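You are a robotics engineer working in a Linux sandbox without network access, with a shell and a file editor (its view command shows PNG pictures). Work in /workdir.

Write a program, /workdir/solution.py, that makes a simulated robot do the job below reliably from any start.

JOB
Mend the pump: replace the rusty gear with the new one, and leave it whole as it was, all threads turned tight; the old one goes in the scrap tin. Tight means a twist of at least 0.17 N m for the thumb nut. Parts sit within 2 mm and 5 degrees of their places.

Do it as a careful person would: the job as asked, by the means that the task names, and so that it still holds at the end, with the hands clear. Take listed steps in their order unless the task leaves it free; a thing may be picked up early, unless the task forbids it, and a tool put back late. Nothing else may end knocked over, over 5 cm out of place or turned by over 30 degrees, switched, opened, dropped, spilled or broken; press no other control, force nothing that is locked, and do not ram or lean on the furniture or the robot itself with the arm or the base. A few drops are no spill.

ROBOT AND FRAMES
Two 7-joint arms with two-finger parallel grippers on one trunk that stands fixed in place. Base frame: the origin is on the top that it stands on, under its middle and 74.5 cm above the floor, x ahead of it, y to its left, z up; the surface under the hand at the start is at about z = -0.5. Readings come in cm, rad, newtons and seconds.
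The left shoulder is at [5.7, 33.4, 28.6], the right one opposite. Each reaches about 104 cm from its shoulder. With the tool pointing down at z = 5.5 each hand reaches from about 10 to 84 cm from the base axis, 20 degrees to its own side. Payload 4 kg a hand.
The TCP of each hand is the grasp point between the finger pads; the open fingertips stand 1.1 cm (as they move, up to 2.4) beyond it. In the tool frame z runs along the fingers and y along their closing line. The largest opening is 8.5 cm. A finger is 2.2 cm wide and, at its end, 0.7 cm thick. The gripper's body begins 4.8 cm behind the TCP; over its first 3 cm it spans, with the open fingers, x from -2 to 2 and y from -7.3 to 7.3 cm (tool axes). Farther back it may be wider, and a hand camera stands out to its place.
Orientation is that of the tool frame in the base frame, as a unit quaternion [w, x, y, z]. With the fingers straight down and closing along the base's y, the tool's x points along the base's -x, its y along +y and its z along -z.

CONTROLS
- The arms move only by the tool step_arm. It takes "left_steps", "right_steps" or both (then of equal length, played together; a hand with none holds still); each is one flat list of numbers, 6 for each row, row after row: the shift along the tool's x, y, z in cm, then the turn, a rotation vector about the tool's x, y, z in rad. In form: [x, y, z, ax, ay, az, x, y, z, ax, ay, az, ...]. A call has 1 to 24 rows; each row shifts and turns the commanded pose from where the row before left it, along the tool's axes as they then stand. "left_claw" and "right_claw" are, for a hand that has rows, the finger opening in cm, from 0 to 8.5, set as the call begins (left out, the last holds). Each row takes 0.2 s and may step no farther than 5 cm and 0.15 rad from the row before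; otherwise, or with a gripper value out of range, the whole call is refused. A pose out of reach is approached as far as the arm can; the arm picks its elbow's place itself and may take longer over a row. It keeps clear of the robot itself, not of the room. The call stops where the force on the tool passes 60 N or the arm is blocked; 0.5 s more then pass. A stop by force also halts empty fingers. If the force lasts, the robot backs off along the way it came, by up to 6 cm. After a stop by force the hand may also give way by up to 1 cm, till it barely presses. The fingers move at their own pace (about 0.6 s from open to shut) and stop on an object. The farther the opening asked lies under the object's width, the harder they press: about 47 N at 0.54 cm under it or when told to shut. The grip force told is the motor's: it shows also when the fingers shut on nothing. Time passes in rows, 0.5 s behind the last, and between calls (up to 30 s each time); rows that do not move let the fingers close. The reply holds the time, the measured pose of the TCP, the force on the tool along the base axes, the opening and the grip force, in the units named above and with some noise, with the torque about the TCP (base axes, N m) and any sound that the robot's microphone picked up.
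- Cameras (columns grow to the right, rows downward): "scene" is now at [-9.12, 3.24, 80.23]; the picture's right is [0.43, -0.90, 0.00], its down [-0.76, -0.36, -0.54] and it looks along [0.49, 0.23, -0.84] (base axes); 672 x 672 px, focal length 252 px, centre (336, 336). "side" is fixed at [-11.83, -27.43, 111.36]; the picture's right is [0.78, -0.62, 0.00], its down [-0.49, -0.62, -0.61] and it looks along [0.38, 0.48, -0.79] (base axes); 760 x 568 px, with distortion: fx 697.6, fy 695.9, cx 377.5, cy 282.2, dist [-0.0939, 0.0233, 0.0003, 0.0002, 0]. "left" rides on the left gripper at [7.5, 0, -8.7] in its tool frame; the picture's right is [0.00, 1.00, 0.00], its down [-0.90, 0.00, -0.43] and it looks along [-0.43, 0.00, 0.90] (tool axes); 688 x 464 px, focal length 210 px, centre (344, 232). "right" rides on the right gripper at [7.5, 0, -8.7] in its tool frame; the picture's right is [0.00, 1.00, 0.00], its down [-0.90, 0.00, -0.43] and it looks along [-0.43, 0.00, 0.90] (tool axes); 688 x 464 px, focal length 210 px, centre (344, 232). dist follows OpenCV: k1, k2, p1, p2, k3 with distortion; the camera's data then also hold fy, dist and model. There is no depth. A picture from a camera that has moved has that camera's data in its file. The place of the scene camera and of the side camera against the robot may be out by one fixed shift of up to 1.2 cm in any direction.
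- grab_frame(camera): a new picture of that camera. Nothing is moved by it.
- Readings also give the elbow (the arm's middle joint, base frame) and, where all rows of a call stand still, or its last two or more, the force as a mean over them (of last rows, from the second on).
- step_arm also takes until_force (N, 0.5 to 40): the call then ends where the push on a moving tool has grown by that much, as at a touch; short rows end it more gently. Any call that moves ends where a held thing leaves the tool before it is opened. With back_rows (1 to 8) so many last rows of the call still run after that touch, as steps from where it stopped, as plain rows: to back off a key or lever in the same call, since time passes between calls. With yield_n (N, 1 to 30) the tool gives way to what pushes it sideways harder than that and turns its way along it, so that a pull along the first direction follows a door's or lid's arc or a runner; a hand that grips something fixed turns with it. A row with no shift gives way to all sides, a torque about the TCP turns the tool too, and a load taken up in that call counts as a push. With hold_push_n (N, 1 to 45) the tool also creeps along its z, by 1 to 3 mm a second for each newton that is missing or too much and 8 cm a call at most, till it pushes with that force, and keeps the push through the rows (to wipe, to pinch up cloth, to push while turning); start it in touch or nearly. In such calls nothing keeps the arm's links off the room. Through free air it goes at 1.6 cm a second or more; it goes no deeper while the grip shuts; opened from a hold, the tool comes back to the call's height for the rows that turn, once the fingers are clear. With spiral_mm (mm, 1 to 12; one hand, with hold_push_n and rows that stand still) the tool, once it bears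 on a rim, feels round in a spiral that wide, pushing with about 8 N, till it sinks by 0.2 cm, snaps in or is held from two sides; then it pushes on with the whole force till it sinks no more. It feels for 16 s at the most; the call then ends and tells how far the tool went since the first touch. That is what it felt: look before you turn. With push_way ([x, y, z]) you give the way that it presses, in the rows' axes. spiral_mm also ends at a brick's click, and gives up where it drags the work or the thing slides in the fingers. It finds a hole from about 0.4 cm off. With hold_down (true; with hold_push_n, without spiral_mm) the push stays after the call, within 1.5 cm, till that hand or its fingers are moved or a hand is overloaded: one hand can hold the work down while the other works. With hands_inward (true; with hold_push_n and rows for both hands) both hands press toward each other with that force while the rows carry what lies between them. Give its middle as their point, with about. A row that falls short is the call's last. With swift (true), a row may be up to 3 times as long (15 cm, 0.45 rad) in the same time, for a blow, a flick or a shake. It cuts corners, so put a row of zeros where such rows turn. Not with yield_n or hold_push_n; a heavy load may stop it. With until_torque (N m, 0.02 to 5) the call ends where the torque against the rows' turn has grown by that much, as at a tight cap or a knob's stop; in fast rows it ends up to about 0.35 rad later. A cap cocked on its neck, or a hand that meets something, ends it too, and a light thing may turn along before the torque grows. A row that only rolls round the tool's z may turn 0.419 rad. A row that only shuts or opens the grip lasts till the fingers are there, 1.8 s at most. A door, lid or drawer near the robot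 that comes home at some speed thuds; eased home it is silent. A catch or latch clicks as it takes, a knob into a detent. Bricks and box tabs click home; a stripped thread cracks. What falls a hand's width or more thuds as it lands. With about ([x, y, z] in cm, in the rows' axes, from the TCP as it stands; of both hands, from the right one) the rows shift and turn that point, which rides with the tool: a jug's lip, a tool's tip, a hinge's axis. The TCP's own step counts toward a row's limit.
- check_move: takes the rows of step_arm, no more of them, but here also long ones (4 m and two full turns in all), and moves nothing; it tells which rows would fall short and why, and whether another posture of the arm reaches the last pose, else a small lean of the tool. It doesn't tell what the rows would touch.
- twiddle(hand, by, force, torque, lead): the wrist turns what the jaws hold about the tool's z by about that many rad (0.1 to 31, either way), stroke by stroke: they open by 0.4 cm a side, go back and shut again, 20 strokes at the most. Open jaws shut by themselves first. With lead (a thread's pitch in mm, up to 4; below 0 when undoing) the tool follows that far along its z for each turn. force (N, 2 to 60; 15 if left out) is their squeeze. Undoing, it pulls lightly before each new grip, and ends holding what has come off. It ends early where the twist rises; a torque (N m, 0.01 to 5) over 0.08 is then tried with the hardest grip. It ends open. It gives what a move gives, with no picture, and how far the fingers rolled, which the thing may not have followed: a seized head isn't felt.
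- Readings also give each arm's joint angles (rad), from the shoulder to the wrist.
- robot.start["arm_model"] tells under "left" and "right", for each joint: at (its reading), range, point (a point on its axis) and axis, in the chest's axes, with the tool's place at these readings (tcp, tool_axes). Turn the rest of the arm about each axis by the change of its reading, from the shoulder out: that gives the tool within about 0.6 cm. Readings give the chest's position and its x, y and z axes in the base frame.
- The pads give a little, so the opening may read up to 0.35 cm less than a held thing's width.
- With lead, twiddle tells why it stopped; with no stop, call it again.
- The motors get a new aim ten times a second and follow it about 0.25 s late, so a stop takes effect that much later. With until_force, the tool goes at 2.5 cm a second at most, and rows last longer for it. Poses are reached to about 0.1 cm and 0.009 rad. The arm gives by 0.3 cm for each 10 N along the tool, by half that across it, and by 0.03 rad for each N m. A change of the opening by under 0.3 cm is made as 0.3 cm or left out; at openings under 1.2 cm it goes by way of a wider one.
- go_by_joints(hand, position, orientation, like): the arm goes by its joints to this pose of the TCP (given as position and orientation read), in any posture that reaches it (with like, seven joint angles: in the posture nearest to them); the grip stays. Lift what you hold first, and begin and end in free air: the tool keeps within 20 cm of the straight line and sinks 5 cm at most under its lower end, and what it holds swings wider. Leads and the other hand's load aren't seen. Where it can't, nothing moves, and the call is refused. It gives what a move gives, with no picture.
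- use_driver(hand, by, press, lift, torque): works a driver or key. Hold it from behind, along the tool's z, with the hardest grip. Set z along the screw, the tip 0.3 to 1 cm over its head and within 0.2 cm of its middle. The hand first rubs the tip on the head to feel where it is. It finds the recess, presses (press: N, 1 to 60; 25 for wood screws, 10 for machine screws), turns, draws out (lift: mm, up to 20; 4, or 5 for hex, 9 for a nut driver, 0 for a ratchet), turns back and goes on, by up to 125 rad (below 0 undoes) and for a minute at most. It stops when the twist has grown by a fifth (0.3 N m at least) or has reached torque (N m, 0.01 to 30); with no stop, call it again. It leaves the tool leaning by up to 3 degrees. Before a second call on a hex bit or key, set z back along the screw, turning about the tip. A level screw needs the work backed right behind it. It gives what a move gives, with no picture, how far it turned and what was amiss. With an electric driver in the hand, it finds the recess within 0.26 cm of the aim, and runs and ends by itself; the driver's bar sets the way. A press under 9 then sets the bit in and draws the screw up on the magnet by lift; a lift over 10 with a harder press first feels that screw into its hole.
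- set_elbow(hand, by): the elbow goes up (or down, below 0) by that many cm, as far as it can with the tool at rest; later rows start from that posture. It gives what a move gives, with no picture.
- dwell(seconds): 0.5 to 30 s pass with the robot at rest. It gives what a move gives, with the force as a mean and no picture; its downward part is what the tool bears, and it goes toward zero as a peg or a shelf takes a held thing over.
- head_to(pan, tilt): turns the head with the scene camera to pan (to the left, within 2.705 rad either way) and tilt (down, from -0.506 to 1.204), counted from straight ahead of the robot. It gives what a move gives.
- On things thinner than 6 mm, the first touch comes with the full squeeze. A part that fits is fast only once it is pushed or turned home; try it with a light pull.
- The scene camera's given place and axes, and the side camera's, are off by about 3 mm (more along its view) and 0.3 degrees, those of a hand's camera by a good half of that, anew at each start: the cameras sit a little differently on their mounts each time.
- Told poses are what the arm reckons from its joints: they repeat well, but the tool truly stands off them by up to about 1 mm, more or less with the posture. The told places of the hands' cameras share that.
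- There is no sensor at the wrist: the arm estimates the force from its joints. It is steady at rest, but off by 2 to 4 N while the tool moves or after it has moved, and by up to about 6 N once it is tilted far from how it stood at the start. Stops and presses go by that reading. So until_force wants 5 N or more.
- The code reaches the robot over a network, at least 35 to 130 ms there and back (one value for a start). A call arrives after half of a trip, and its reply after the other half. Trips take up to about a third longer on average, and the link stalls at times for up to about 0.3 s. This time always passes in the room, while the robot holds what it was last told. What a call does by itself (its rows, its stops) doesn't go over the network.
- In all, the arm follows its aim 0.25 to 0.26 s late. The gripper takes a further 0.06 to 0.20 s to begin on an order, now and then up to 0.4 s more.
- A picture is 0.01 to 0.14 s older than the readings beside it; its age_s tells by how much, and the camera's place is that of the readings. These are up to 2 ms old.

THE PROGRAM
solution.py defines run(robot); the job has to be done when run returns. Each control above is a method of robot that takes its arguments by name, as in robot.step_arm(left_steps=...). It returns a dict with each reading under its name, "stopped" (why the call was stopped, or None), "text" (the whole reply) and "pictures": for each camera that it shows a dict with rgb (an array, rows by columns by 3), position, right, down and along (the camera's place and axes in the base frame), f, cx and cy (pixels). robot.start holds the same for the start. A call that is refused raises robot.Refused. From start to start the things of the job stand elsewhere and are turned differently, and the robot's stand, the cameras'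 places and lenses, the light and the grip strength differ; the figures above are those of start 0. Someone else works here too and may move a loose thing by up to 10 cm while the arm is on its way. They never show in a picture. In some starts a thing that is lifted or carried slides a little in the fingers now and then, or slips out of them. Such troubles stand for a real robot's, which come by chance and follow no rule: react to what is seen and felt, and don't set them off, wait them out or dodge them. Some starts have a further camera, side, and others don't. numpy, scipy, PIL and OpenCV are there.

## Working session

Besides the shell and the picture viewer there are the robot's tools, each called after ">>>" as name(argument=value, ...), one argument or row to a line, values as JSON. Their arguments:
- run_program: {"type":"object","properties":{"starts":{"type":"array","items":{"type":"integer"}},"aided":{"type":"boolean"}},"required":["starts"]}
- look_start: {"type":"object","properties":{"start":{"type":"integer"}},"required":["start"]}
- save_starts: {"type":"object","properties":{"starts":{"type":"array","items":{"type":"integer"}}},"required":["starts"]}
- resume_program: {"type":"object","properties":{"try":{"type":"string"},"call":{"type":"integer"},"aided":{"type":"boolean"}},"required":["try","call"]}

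Start 0 reads:
t: 0.0
left_position: [41.14, 63.0, 30.49]
left_orientation: [0.0, 0.0, 1.0, 0.0]
left_force: [0.1, 0.0, -0.1]
left_ft_torque: [-0.01, 0.02, -0.03]
left_gripper_width: 8.53
left_finger_force: 0.1
left_joint angles: [-0.635, 0.372, 0.11, 1.401, -0.04, 1.368, -2.396]
left_elbow: [18.1, 42.59, 67.71]
right_position: [45.1, 9.09, 25.74]
right_orientation: [0.0, 0.0, 1.0, 0.0]
right_force: [0.0, 0.3, -0.1]
right_ft_torque: [-0.04, 0.0, 0.0]
right_gripper_width: 8.53
right_finger_force: 0.1
right_joint angles: [0.829, 0.677, 0.017, 1.045, -0.01, 1.421, 2.328]
right_elbow: [24.21, -14.0, 61.4]
chest position: [0.01, -0.01, 28.57]
chest axes: [[1.0, -0.0001, 0.0], [0.0001, 1.0, 0.0], [0.0, 0.0, 1.0]]
head pan, tilt: [0.44, 1.002]
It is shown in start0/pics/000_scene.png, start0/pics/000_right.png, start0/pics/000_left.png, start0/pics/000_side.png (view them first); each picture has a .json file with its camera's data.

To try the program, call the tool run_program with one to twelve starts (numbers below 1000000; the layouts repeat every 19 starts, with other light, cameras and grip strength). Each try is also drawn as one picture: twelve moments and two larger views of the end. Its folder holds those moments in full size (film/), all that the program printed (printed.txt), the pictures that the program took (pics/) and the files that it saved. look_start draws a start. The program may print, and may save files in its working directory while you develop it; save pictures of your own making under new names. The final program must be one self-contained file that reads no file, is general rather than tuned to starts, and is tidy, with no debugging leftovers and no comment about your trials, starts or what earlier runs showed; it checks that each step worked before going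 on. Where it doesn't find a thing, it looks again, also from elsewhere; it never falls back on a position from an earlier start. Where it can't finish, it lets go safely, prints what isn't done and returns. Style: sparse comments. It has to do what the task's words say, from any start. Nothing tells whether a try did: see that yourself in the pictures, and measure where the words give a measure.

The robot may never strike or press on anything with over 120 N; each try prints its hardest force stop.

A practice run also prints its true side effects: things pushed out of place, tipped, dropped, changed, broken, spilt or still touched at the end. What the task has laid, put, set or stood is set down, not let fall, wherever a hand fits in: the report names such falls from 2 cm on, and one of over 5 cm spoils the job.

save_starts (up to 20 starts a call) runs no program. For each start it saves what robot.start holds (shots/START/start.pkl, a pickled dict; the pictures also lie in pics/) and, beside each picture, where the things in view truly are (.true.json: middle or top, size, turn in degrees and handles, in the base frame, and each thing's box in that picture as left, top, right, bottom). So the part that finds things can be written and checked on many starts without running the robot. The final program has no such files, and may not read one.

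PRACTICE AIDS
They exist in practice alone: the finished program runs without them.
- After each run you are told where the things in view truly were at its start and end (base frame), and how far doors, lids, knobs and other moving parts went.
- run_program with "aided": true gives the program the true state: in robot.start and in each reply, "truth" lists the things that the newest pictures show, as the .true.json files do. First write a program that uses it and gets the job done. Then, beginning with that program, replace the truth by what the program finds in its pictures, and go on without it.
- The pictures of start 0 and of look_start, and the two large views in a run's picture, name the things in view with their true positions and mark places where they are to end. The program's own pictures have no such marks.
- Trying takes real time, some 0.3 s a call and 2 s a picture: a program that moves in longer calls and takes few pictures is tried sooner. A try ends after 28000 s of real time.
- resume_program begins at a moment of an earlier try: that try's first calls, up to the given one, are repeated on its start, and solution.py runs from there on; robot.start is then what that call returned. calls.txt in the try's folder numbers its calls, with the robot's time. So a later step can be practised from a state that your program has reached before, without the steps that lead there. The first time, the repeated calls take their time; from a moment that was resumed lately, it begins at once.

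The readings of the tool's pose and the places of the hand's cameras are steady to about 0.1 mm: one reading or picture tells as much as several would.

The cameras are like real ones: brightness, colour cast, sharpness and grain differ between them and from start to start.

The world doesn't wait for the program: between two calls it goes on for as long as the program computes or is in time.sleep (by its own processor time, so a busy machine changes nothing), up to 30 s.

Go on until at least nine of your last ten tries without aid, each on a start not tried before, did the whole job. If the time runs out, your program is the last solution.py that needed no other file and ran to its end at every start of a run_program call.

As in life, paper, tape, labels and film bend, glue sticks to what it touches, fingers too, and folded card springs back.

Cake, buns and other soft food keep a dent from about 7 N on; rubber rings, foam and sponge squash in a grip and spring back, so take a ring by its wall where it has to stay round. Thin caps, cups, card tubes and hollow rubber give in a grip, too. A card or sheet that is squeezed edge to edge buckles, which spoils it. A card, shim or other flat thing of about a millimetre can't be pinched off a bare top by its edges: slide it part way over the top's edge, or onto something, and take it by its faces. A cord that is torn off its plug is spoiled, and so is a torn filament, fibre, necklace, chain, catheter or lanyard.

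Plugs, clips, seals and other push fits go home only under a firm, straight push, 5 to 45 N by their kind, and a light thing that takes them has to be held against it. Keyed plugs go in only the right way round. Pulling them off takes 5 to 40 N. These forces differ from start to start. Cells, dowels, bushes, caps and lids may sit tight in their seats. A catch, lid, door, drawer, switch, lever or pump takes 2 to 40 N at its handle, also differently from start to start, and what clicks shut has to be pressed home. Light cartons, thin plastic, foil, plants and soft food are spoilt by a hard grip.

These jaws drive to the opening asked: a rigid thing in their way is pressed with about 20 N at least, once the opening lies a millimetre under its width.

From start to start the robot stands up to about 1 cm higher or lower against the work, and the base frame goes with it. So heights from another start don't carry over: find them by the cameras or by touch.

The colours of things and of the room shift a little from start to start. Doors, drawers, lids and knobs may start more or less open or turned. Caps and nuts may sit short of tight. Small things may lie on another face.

```bash
cd /workdir && ls -laR . | head -50 && for f in start0/pics/*.json; do echo $f; cat $f; echo; done; nproc; free -g; python3 -c "import cv2, scipy, numpy; print(cv2.__version__, scipy.__version__, numpy.__version__)"
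```

```text
.:
total 16
drwxr-xr-x  4 agent agent 4096 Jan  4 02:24 .
drwxr-xr-x 22 root  root  4096 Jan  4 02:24 ..
drwxr-xr-x  2 agent agent 4096 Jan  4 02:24 pics
drwxr-xr-x  3 agent agent 4096 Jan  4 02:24 start0

./pics:
total 8
drwxr-xr-x 2 agent agent 4096 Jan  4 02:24 .
drwxr-xr-x 4 agent agent 4096 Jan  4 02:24 ..

./start0:
total 12
drwxr-xr-x 3 agent agent 4096 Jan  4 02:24 .
drwxr-xr-x 4 agent agent 4096 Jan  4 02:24 ..
drwxr-xr-x 2 agent agent 4096 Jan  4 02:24 pics

./start0/pics:
total 2236
drwxr-xr-x 2 agent agent   4096 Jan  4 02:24 .
drwxr-xr-x 3 agent agent   4096 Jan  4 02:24 ..
-rw-r--r-- 1 agent agent    188 Jan  1  1970 000_left.json
-rw-r--r-- 1 agent agent 491568 Jan  1  1970 000_left.png
-rw-r--r-- 1 agent agent    188 Jan  1  1970 000_right.json
-rw-r--r-- 1 agent agent 488899 Jan  1  1970 000_right.png
-rw-r--r-- 1 agent agent    194 Jan  1  1970 000_scene.json
-rw-r--r-- 1 agent agent 651390 Jan  1  1970 000_scene.png
-rw-r--r-- 1 agent agent    275 Jan  1  1970 000_side.json
-rw-r--r-- 1 agent agent 621013 Jan  1  1970 000_side.png
start0/pics/000_left.json
{"position": [33.6, 62.97, 39.22], "right": [-0.0, 1.0, 0.001], "down": [0.9021, -0.0004, 0.4316], "along": [0.4316, 0.0009, -0.9021], "f": 210.0, "cx": 344.0, "cy": 232.0, "age_s": 0.097}
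start0/pics/000_right.json
{"position": [37.6, 9.1, 34.4], "right": [-0.0006, 1.0, 0.0003], "down": [0.9023, 0.0004, 0.4312], "along": [0.4312, 0.0006, -0.9023], "f": 210.0, "cx": 344.0, "cy": 232.0, "age_s": 0.062}
start0/pics/000_scene.json
{"position": [-9.12, 3.24, 80.23], "right": [0.4256, -0.9049, 0.0], "down": [-0.7626, -0.3586, -0.5384], "along": [0.4872, 0.2291, -0.8427], "f": 251.5, "cx": 336.0, "cy": 336.0, "age_s": 0.069}
start0/pics/000_side.json
{"position": [-11.83, -27.43, 111.36], "right": [0.7842, -0.6205, 0.0], "down": [-0.4922, -0.6221, -0.6089], "along": [0.3778, 0.4775, -0.7932], "f": 697.6, "cx": 377.5, "cy": 282.2, "fy": 695.9, "dist": [-0.0939, 0.0233, 0.0003, 0.0002, 0], "model": "radial", "age_s": 0.08}
2
               total        used        free      shared  buff/cache   available
Mem:               3           0           3           0           0           3
Swap:              0           0           0
4.12.0 1.16.1 2.3.5
```

View /workdir/start0/pics/000_scene.png

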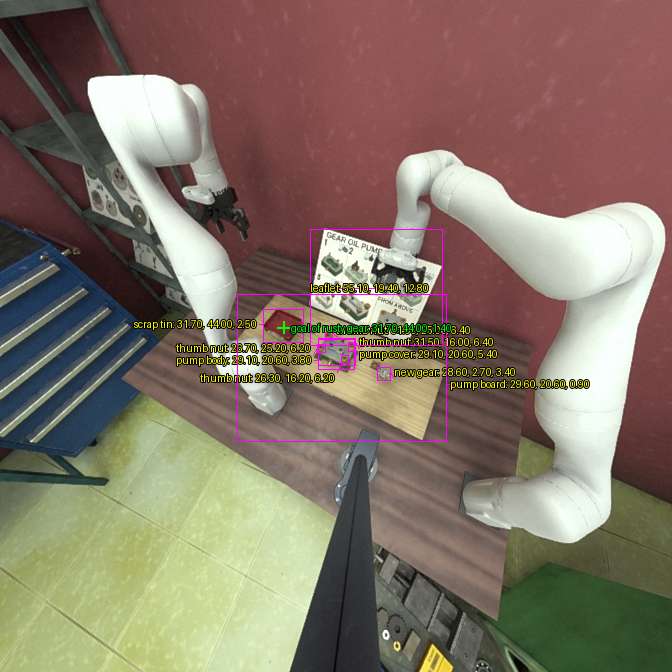

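View /workdir/start0/pics/000_right.png

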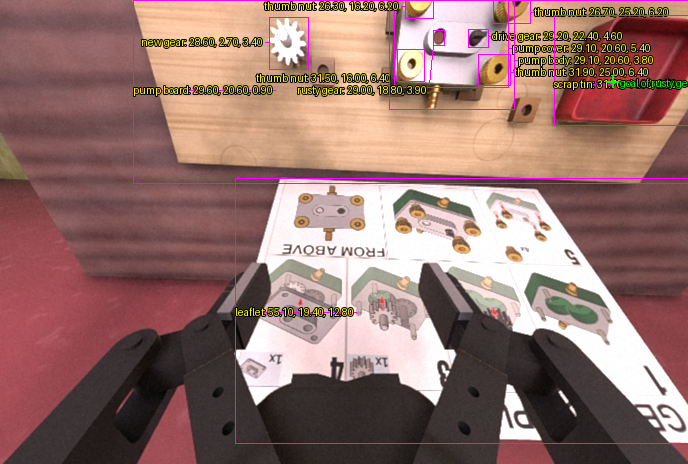

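View /workdir/start0/pics/000_left.png

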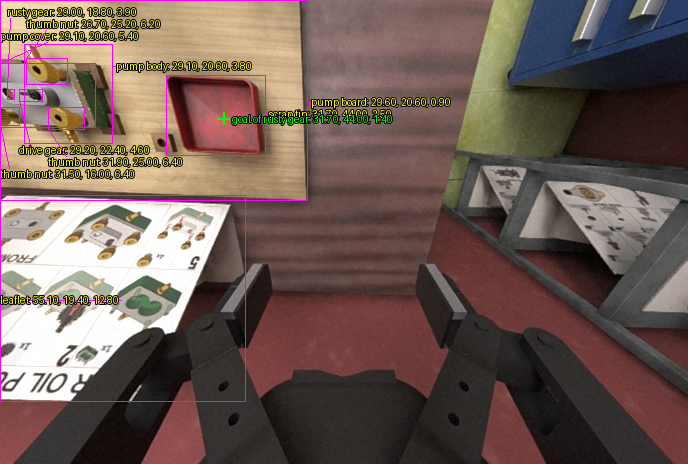

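View /workdir/start0/pics/000_side.png

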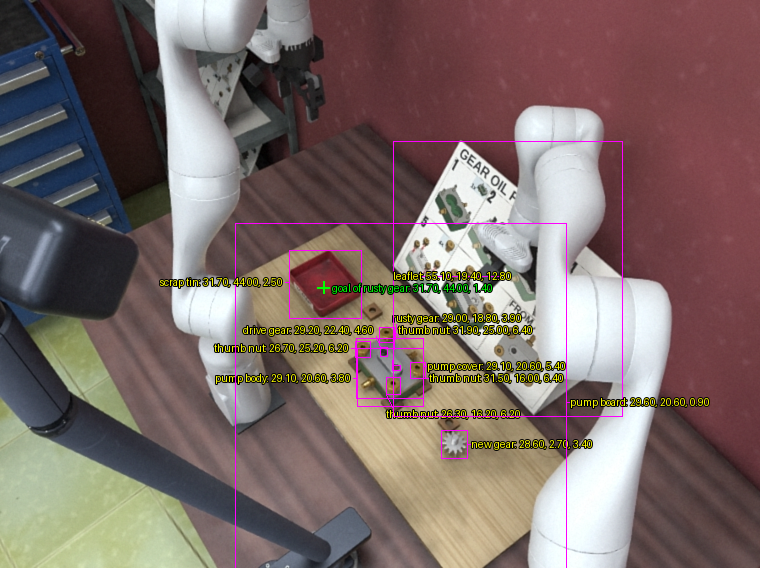

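>>> save_starts(
  starts=[0,1,2,3,4,5,6,7,8,9,10,11,12,13,14,15,16,17,18,19],
)

```text
shots/0: start.pkl, pics/000_scene.true.json, pics/000_right.true.json, pics/000_left.true.json, pics/000_side.true.json
shots/1: start.pkl, pics/000_scene.true.json, pics/000_right.true.json, pics/000_left.true.json, pics/000_side.true.json
shots/2: start.pkl, pics/000_scene.true.json, pics/000_right.true.json, pics/000_left.true.json, pics/000_side.true.json
shots/3: start.pkl, pics/000_scene.true.json, pics/000_right.true.json, pics/000_left.true.json, pics/000_side.true.json
shots/4: start.pkl, pics/000_scene.true.json, pics/000_right.true.json, pics/000_left.true.json, pics/000_side.true.json
shots/5: start.pkl, pics/000_scene.true.json, pics/000_right.true.json, pics/000_left.true.json, pics/000_side.true.json
shots/6: start.pkl, pics/000_scene.true.json, pics/000_right.true.json, pics/000_left.true.json, pics/000_side.true.json
shots/7: start.pkl, pics/000_scene.true.json, pics/000_right.true.json, pics/000_left.true.json, pics/000_side.true.json
shots/8: start.pkl, pics/000_scene.true.json, pics/000_right.true.json, pics/000_left.true.json, pics/000_side.true.json
shots/9: start.pkl, pics/000_scene.true.json, pics/000_right.true.json, pics/000_left.true.json, pics/000_side.true.json
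shots/10: start.pkl, pics/000_scene.true.json, pics/000_right.true.json, pics/000_left.true.json, pics/000_side.true.json
shots/11: start.pkl, pics/000_scene.true.json, pics/000_right.true.json, pics/000_left.true.json, pics/000_side.true.json
shots/12: start.pkl, pics/000_scene.true.json, pics/000_right.true.json, pics/000_left.true.json, pics/000_side.true.json
shots/13: start.pkl, pics/000_scene.true.json, pics/000_right.true.json, pics/000_left.true.json, pics/000_side.true.json
shots/14: start.pkl, pics/000_scene.true.json, pics/000_right.true.json, pics/000_left.true.json, pics/000_side.true.json
shots/15: start.pkl, pics/000_scene.true.json, pics/000_right.true.json, pics/000_left.true.json, pics/000_side.true.json
shots/16: start.pkl, pics/000_scene.true.json, pics/000_right.true.json, pics/000_left.true.json, pics/000_side.true.json
shots/17: start.pkl, pics/000_scene.true.json, pics/000_right.true.json, pics/000_left.true.json, pics/000_side.true.json
shots/18: start.pkl, pics/000_scene.true.json, pics/000_right.true.json, pics/000_left.true.json, pics/000_side.true.json
shots/19: start.pkl, pics/000_scene.true.json, pics/000_right.true.json, pics/000_left.true.json, pics/000_side.true.json
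```

```bash
cd /workdir && ls shots/0 shots/0/pics; cat shots/0/pics/000_side.true.json; echo; python3 -c "
import pickle
d=pickle.load(open('shots/0/start.pkl','rb'))
for k,v in d.items():
    if k!='pictures': print(k,':',v)
for k,v in d['pictures'].items():
    print(k,{a:(b if a!='rgb' else b.shape) for a,b in v.items()})
"
```

```text
shots/0:
pics
start.pkl

shots/0/pics:
000_left.json
000_left.png
000_left.true.json
000_right.json
000_right.png
000_right.true.json
000_scene.json
000_scene.png
000_scene.true.json
000_side.json
000_side.png
000_side.true.json
{"time_s": 0.0, "things": [{"name": "drive gear", "centre": [29.2, 22.4, 4.6], "size": [4.2, 4.2, 6.2], "yaw": -93.0, "tilt": 0, "foot_top_z": [1.5, 7.7], "box": [380, 347, 387, 356]}, {"name": "new gear", "centre": [28.6, 2.7, 3.4], "size": [4.2, 4.2, 4.7], "yaw": 55.0, "tilt": 0, "foot_top_z": [1.0, 5.7], "box": [441, 430, 467, 458]}, {"name": "pump cover", "centre": [29.1, 20.6, 5.4], "size": [11.2, 7.2, 2.3], "yaw": -93.0, "tilt": 0, "foot_top_z": [4.2, 6.5], "box": [356, 338, 423, 398]}, {"name": "thumb nut", "centre": [26.7, 25.2, 6.2], "size": [2.4, 2.4, 2.4], "yaw": -93.0, "tilt": 0, "foot_top_z": [5.0, 7.4], "box": [355, 341, 370, 357]}, {"name": "thumb nut", "centre": [31.9, 25.0, 6.4], "size": [2.4, 2.4, 2.4], "yaw": -10.0, "tilt": 0, "foot_top_z": [5.2, 7.6], "box": [379, 327, 394, 342]}, {"name": "thumb nut", "centre": [26.3, 16.2, 6.2], "size": [2.4, 2.4, 2.4], "yaw": -93.0, "tilt": 0, "foot_top_z": [5.0, 7.4], "box": [386, 377, 400, 394]}, {"name": "thumb nut", "centre": [31.5, 16.0, 6.4], "size": [2.4, 2.4, 2.4], "yaw": 98.0, "tilt": 0, "foot_top_z": [5.2, 7.6], "box": [410, 362, 425, 378]}, {"name": "rusty gear", "centre": [29.0, 18.8, 3.9], "size": [4.2, 4.2, 4.7], "yaw": -78.0, "tilt": 0, "foot_top_z":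 [1.5, 6.2], "box": [392, 365, 400, 370]}, {"name": "pump scrap", "top": [31.7, 44.0, 1.4], "size": [11.4, 9.4], "yaw": -93.0}, {"name": "leaflet", "centre": [55.1, 19.4, 12.8], "size": [42.0, 19.3, 26.5], "yaw": -93.0, "tilt": 0, "foot_top_z": [-0.5, 26.1], "box": [393, 141, 622, 416]}, {"name": "pump body", "centre": [29.1, 20.6, 3.8], "size": [11.2, 12.0, 5.5], "yaw": -93.0, "tilt": 0, "foot_top_z": [1.0, 6.5], "box": [357, 348, 423, 406]}, {"name": "pump board", "centre": [29.6, 20.6, 0.9], "size": [72.0, 28.0, 2.7], "yaw": -93.0, "tilt": 0, "foot_top_z": [-0.5, 2.2], "box": [235, 223, 566, 578]}, {"name": "scrap tin", "centre": [31.7, 44.0, 2.5], "size": [12.0, 10.0, 3.0], "yaw": -93.0, "tilt": 0, "foot_top_z": [1.0, 4.0], "box": [289, 250, 361, 318]}]}
stopped : None
text : t: 0.0
left_position: [41.14, 63.0, 30.49]
left_orientation: [0.0, 0.0, 1.0, 0.0]
left_force: [0.1, 0.0, -0.1]
left_ft_torque: [-0.01, 0.02, -0.03]
left_gripper_width: 8.53
left_finger_force: 0.1
left_joint angles: [-0.635, 0.372, 0.11, 1.401, -0.04, 1.368, -2.396]
left_elbow: [18.1, 42.59, 67.71]
right_position: [45.1, 9.09, 25.74]
right_orientation: [0.0, 0.0, 1.0, 0.0]
right_force: [0.0, 0.3, -0.1]
right_ft_torque: [-0.04, 0.0, 0.0]
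right_gripper_width: 8.53
right_finger_force: 0.1
right_joint angles: [0.829, 0.677, 0.017, 1.045, -0.01, 1.421, 2.328]
right_elbow: [24.21, -14.0, 61.4]
chest position: [0.01, -0.01, 28.57]
chest axes: [[1.0, -0.0001, 0.0], [0.0001, 1.0, 0.0], [0.0, 0.0, 1.0]]
head pan, tilt: [0.44, 1.002]
t : 0.0
left_position : [41.14, 63.0, 30.49]
left_orientation : [0.0, 0.0, 1.0, 0.0]
left_force : [0.1, 0.0, -0.1]
left_ft_torque : [-0.01, 0.02, -0.03]
left_gripper_width : 8.53
left_finger_force : 0.1
left_joint angles : [-0.635, 0.372, 0.11, 1.401, -0.04, 1.368, -2.396]
left_elbow : [18.1, 42.59, 67.71]
right_position : [45.1, 9.09, 25.74]
right_orientation : [0.0, 0.0, 1.0, 0.0]
right_force : [0.0, 0.3, -0.1]
right_ft_torque : [-0.04, 0.0, 0.0]
right_gripper_width : 8.53
right_finger_force : 0.1
right_joint angles : [0.829, 0.677, 0.017, 1.045, -0.01, 1.421, 2.328]
right_elbow : [24.21, -14.0, 61.4]
chest position : [0.01, -0.01, 28.57]
chest axes : [[1.0, -0.0001, 0.0], [0.0001, 1.0, 0.0], [0.0, 0.0, 1.0]]
head pan, tilt : [0.44, 1.002]
arm_model : {'left': {'at': [-0.63582, 0.37263, 0.10961, 1.4015, -0.04049, 1.36869, -2.39564], 'range': [[-3.05433, 3.05433], [-2.19911, 2.19911], [-3.05433, 3.05433], [0.03491, 2.53073], [-3.05433, 3.05433], [-2.04204, 2.04204], [-3.05433, 3.05433]], 'point': [[6.0, 33.0, -12.83], [5.68, 33.43, 0.0], [11.46, 38.49, 19.6], [18.05, 42.57, 39.17], [33.48, 55.96, 34.98], [41.12, 62.99, 32.86], [41.14, 62.99, 16.12]], 'axis': [[0.0, 0.0, -1.0], [-0.5939, 0.8046, 0.0], [0.2929, 0.2162, 0.9314], [-0.6722, 0.7393, 0.0398], [0.7196, 0.6651, -0.1997], [-0.6787, 0.7344, 0.0001], [0.0006, 0.0008, -1.0]], 'slides': [False, False, False, False, False, False, False], 'tcp': [41.15, 63.0, 1.91], 'tool_axes': [[-1.0, -0.0001, -0.0006], [-0.0001, 1.0, 0.0008], [0.0006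, 0.0008, -1.0]]}, 'right': {'at': [0.82833, 0.67649, 0.0171, 1.0451, -0.011, 1.42, 2.32862], 'range': [[-3.05433, 3.05433], [-2.19911, 2.19911], [-3.05433, 3.05433], [0.03491, 2.53073], [-3.05433, 3.05433], [-2.04204, 2.04204], [-3.05433, 3.05433]], 'point': [[6.0, -33.0, -12.83], [6.4, -33.36, 0.0], [15.77, -24.09, 16.41], [24.21, -13.95, 32.81], [37.91, 1.46, 29.67], [45.09, 9.08, 28.08], [45.08, 9.1, 11.34]], 'axis': [[0.0, 0.0, 1.0], [-0.7368, 0.6761, 0.0], [-0.4233, -0.4613, -0.7798], [-0.7276, 0.6859, -0.0107], [-0.6793, -0.7183, 0.15], [-0.7265, 0.6871, 0.0002], [-0.0001, -0.0003, 1.0]], 'slides': [False, False, False, False, False, False, False], 'tcp': [45.08, 9.1, -2.87], 'tool_axes': [[-1.0, -0.0004, -0.0001], [-0.0004, 1.0, 0.0003], [0.0001, 0.0003, -1.0]]}}
scene {'position': array([-9.12,  3.24, 80.23]), 'right': array([ 0.4256, -0.9049,  0.    ]), 'down': array([-0.7626, -0.3586, -0.5384]), 'along': array([ 0.4872,  0.2291, -0.8427]), 'f': 251.5, 'cx': 336.0, 'cy': 336.0, 'age_s': 0.069, 'rgb': (672, 672, 3)}
right {'position': array([37.6,  9.1, 34.4]), 'right': array([-6.e-04,  1.e+00,  3.e-04]), 'down': array([9.023e-01, 4.000e-04, 4.312e-01]), 'along': array([ 4.312e-01,  6.000e-04, -9.023e-01]), 'f': 210.0, 'cx': 344.0, 'cy': 232.0, 'age_s': 0.062, 'rgb': (464, 688, 3)}
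left {'position': array([33.6 , 62.97, 39.22]), 'right': array([-0.   ,  1.   ,  0.001]), 'down': array([ 9.021e-01, -4.000e-04,  4.316e-01]), 'along': array([ 4.316e-01,  9.000e-04, -9.021e-01]), 'f': 210.0, 'cx': 344.0, 'cy': 232.0, 'age_s': 0.097, 'rgb': (464, 688, 3)}
side {'position': array([-11.83, -27.43, 111.36]), 'right': array([ 0.7842, -0.6205,  0.    ]), 'down': array([-0.4922, -0.6221, -0.6089]), 'along': array([ 0.3778,  0.4775, -0.7932]), 'f': 697.6, 'cx': 377.5, 'cy': 282.2, 'fy': 695.9, 'dist': array([-0.0939,  0.0233,  0.0003,  0.0002,  0.    ]), 'model': 'radial', 'age_s': 0.08, 'rgb': (568, 760, 3)}
```

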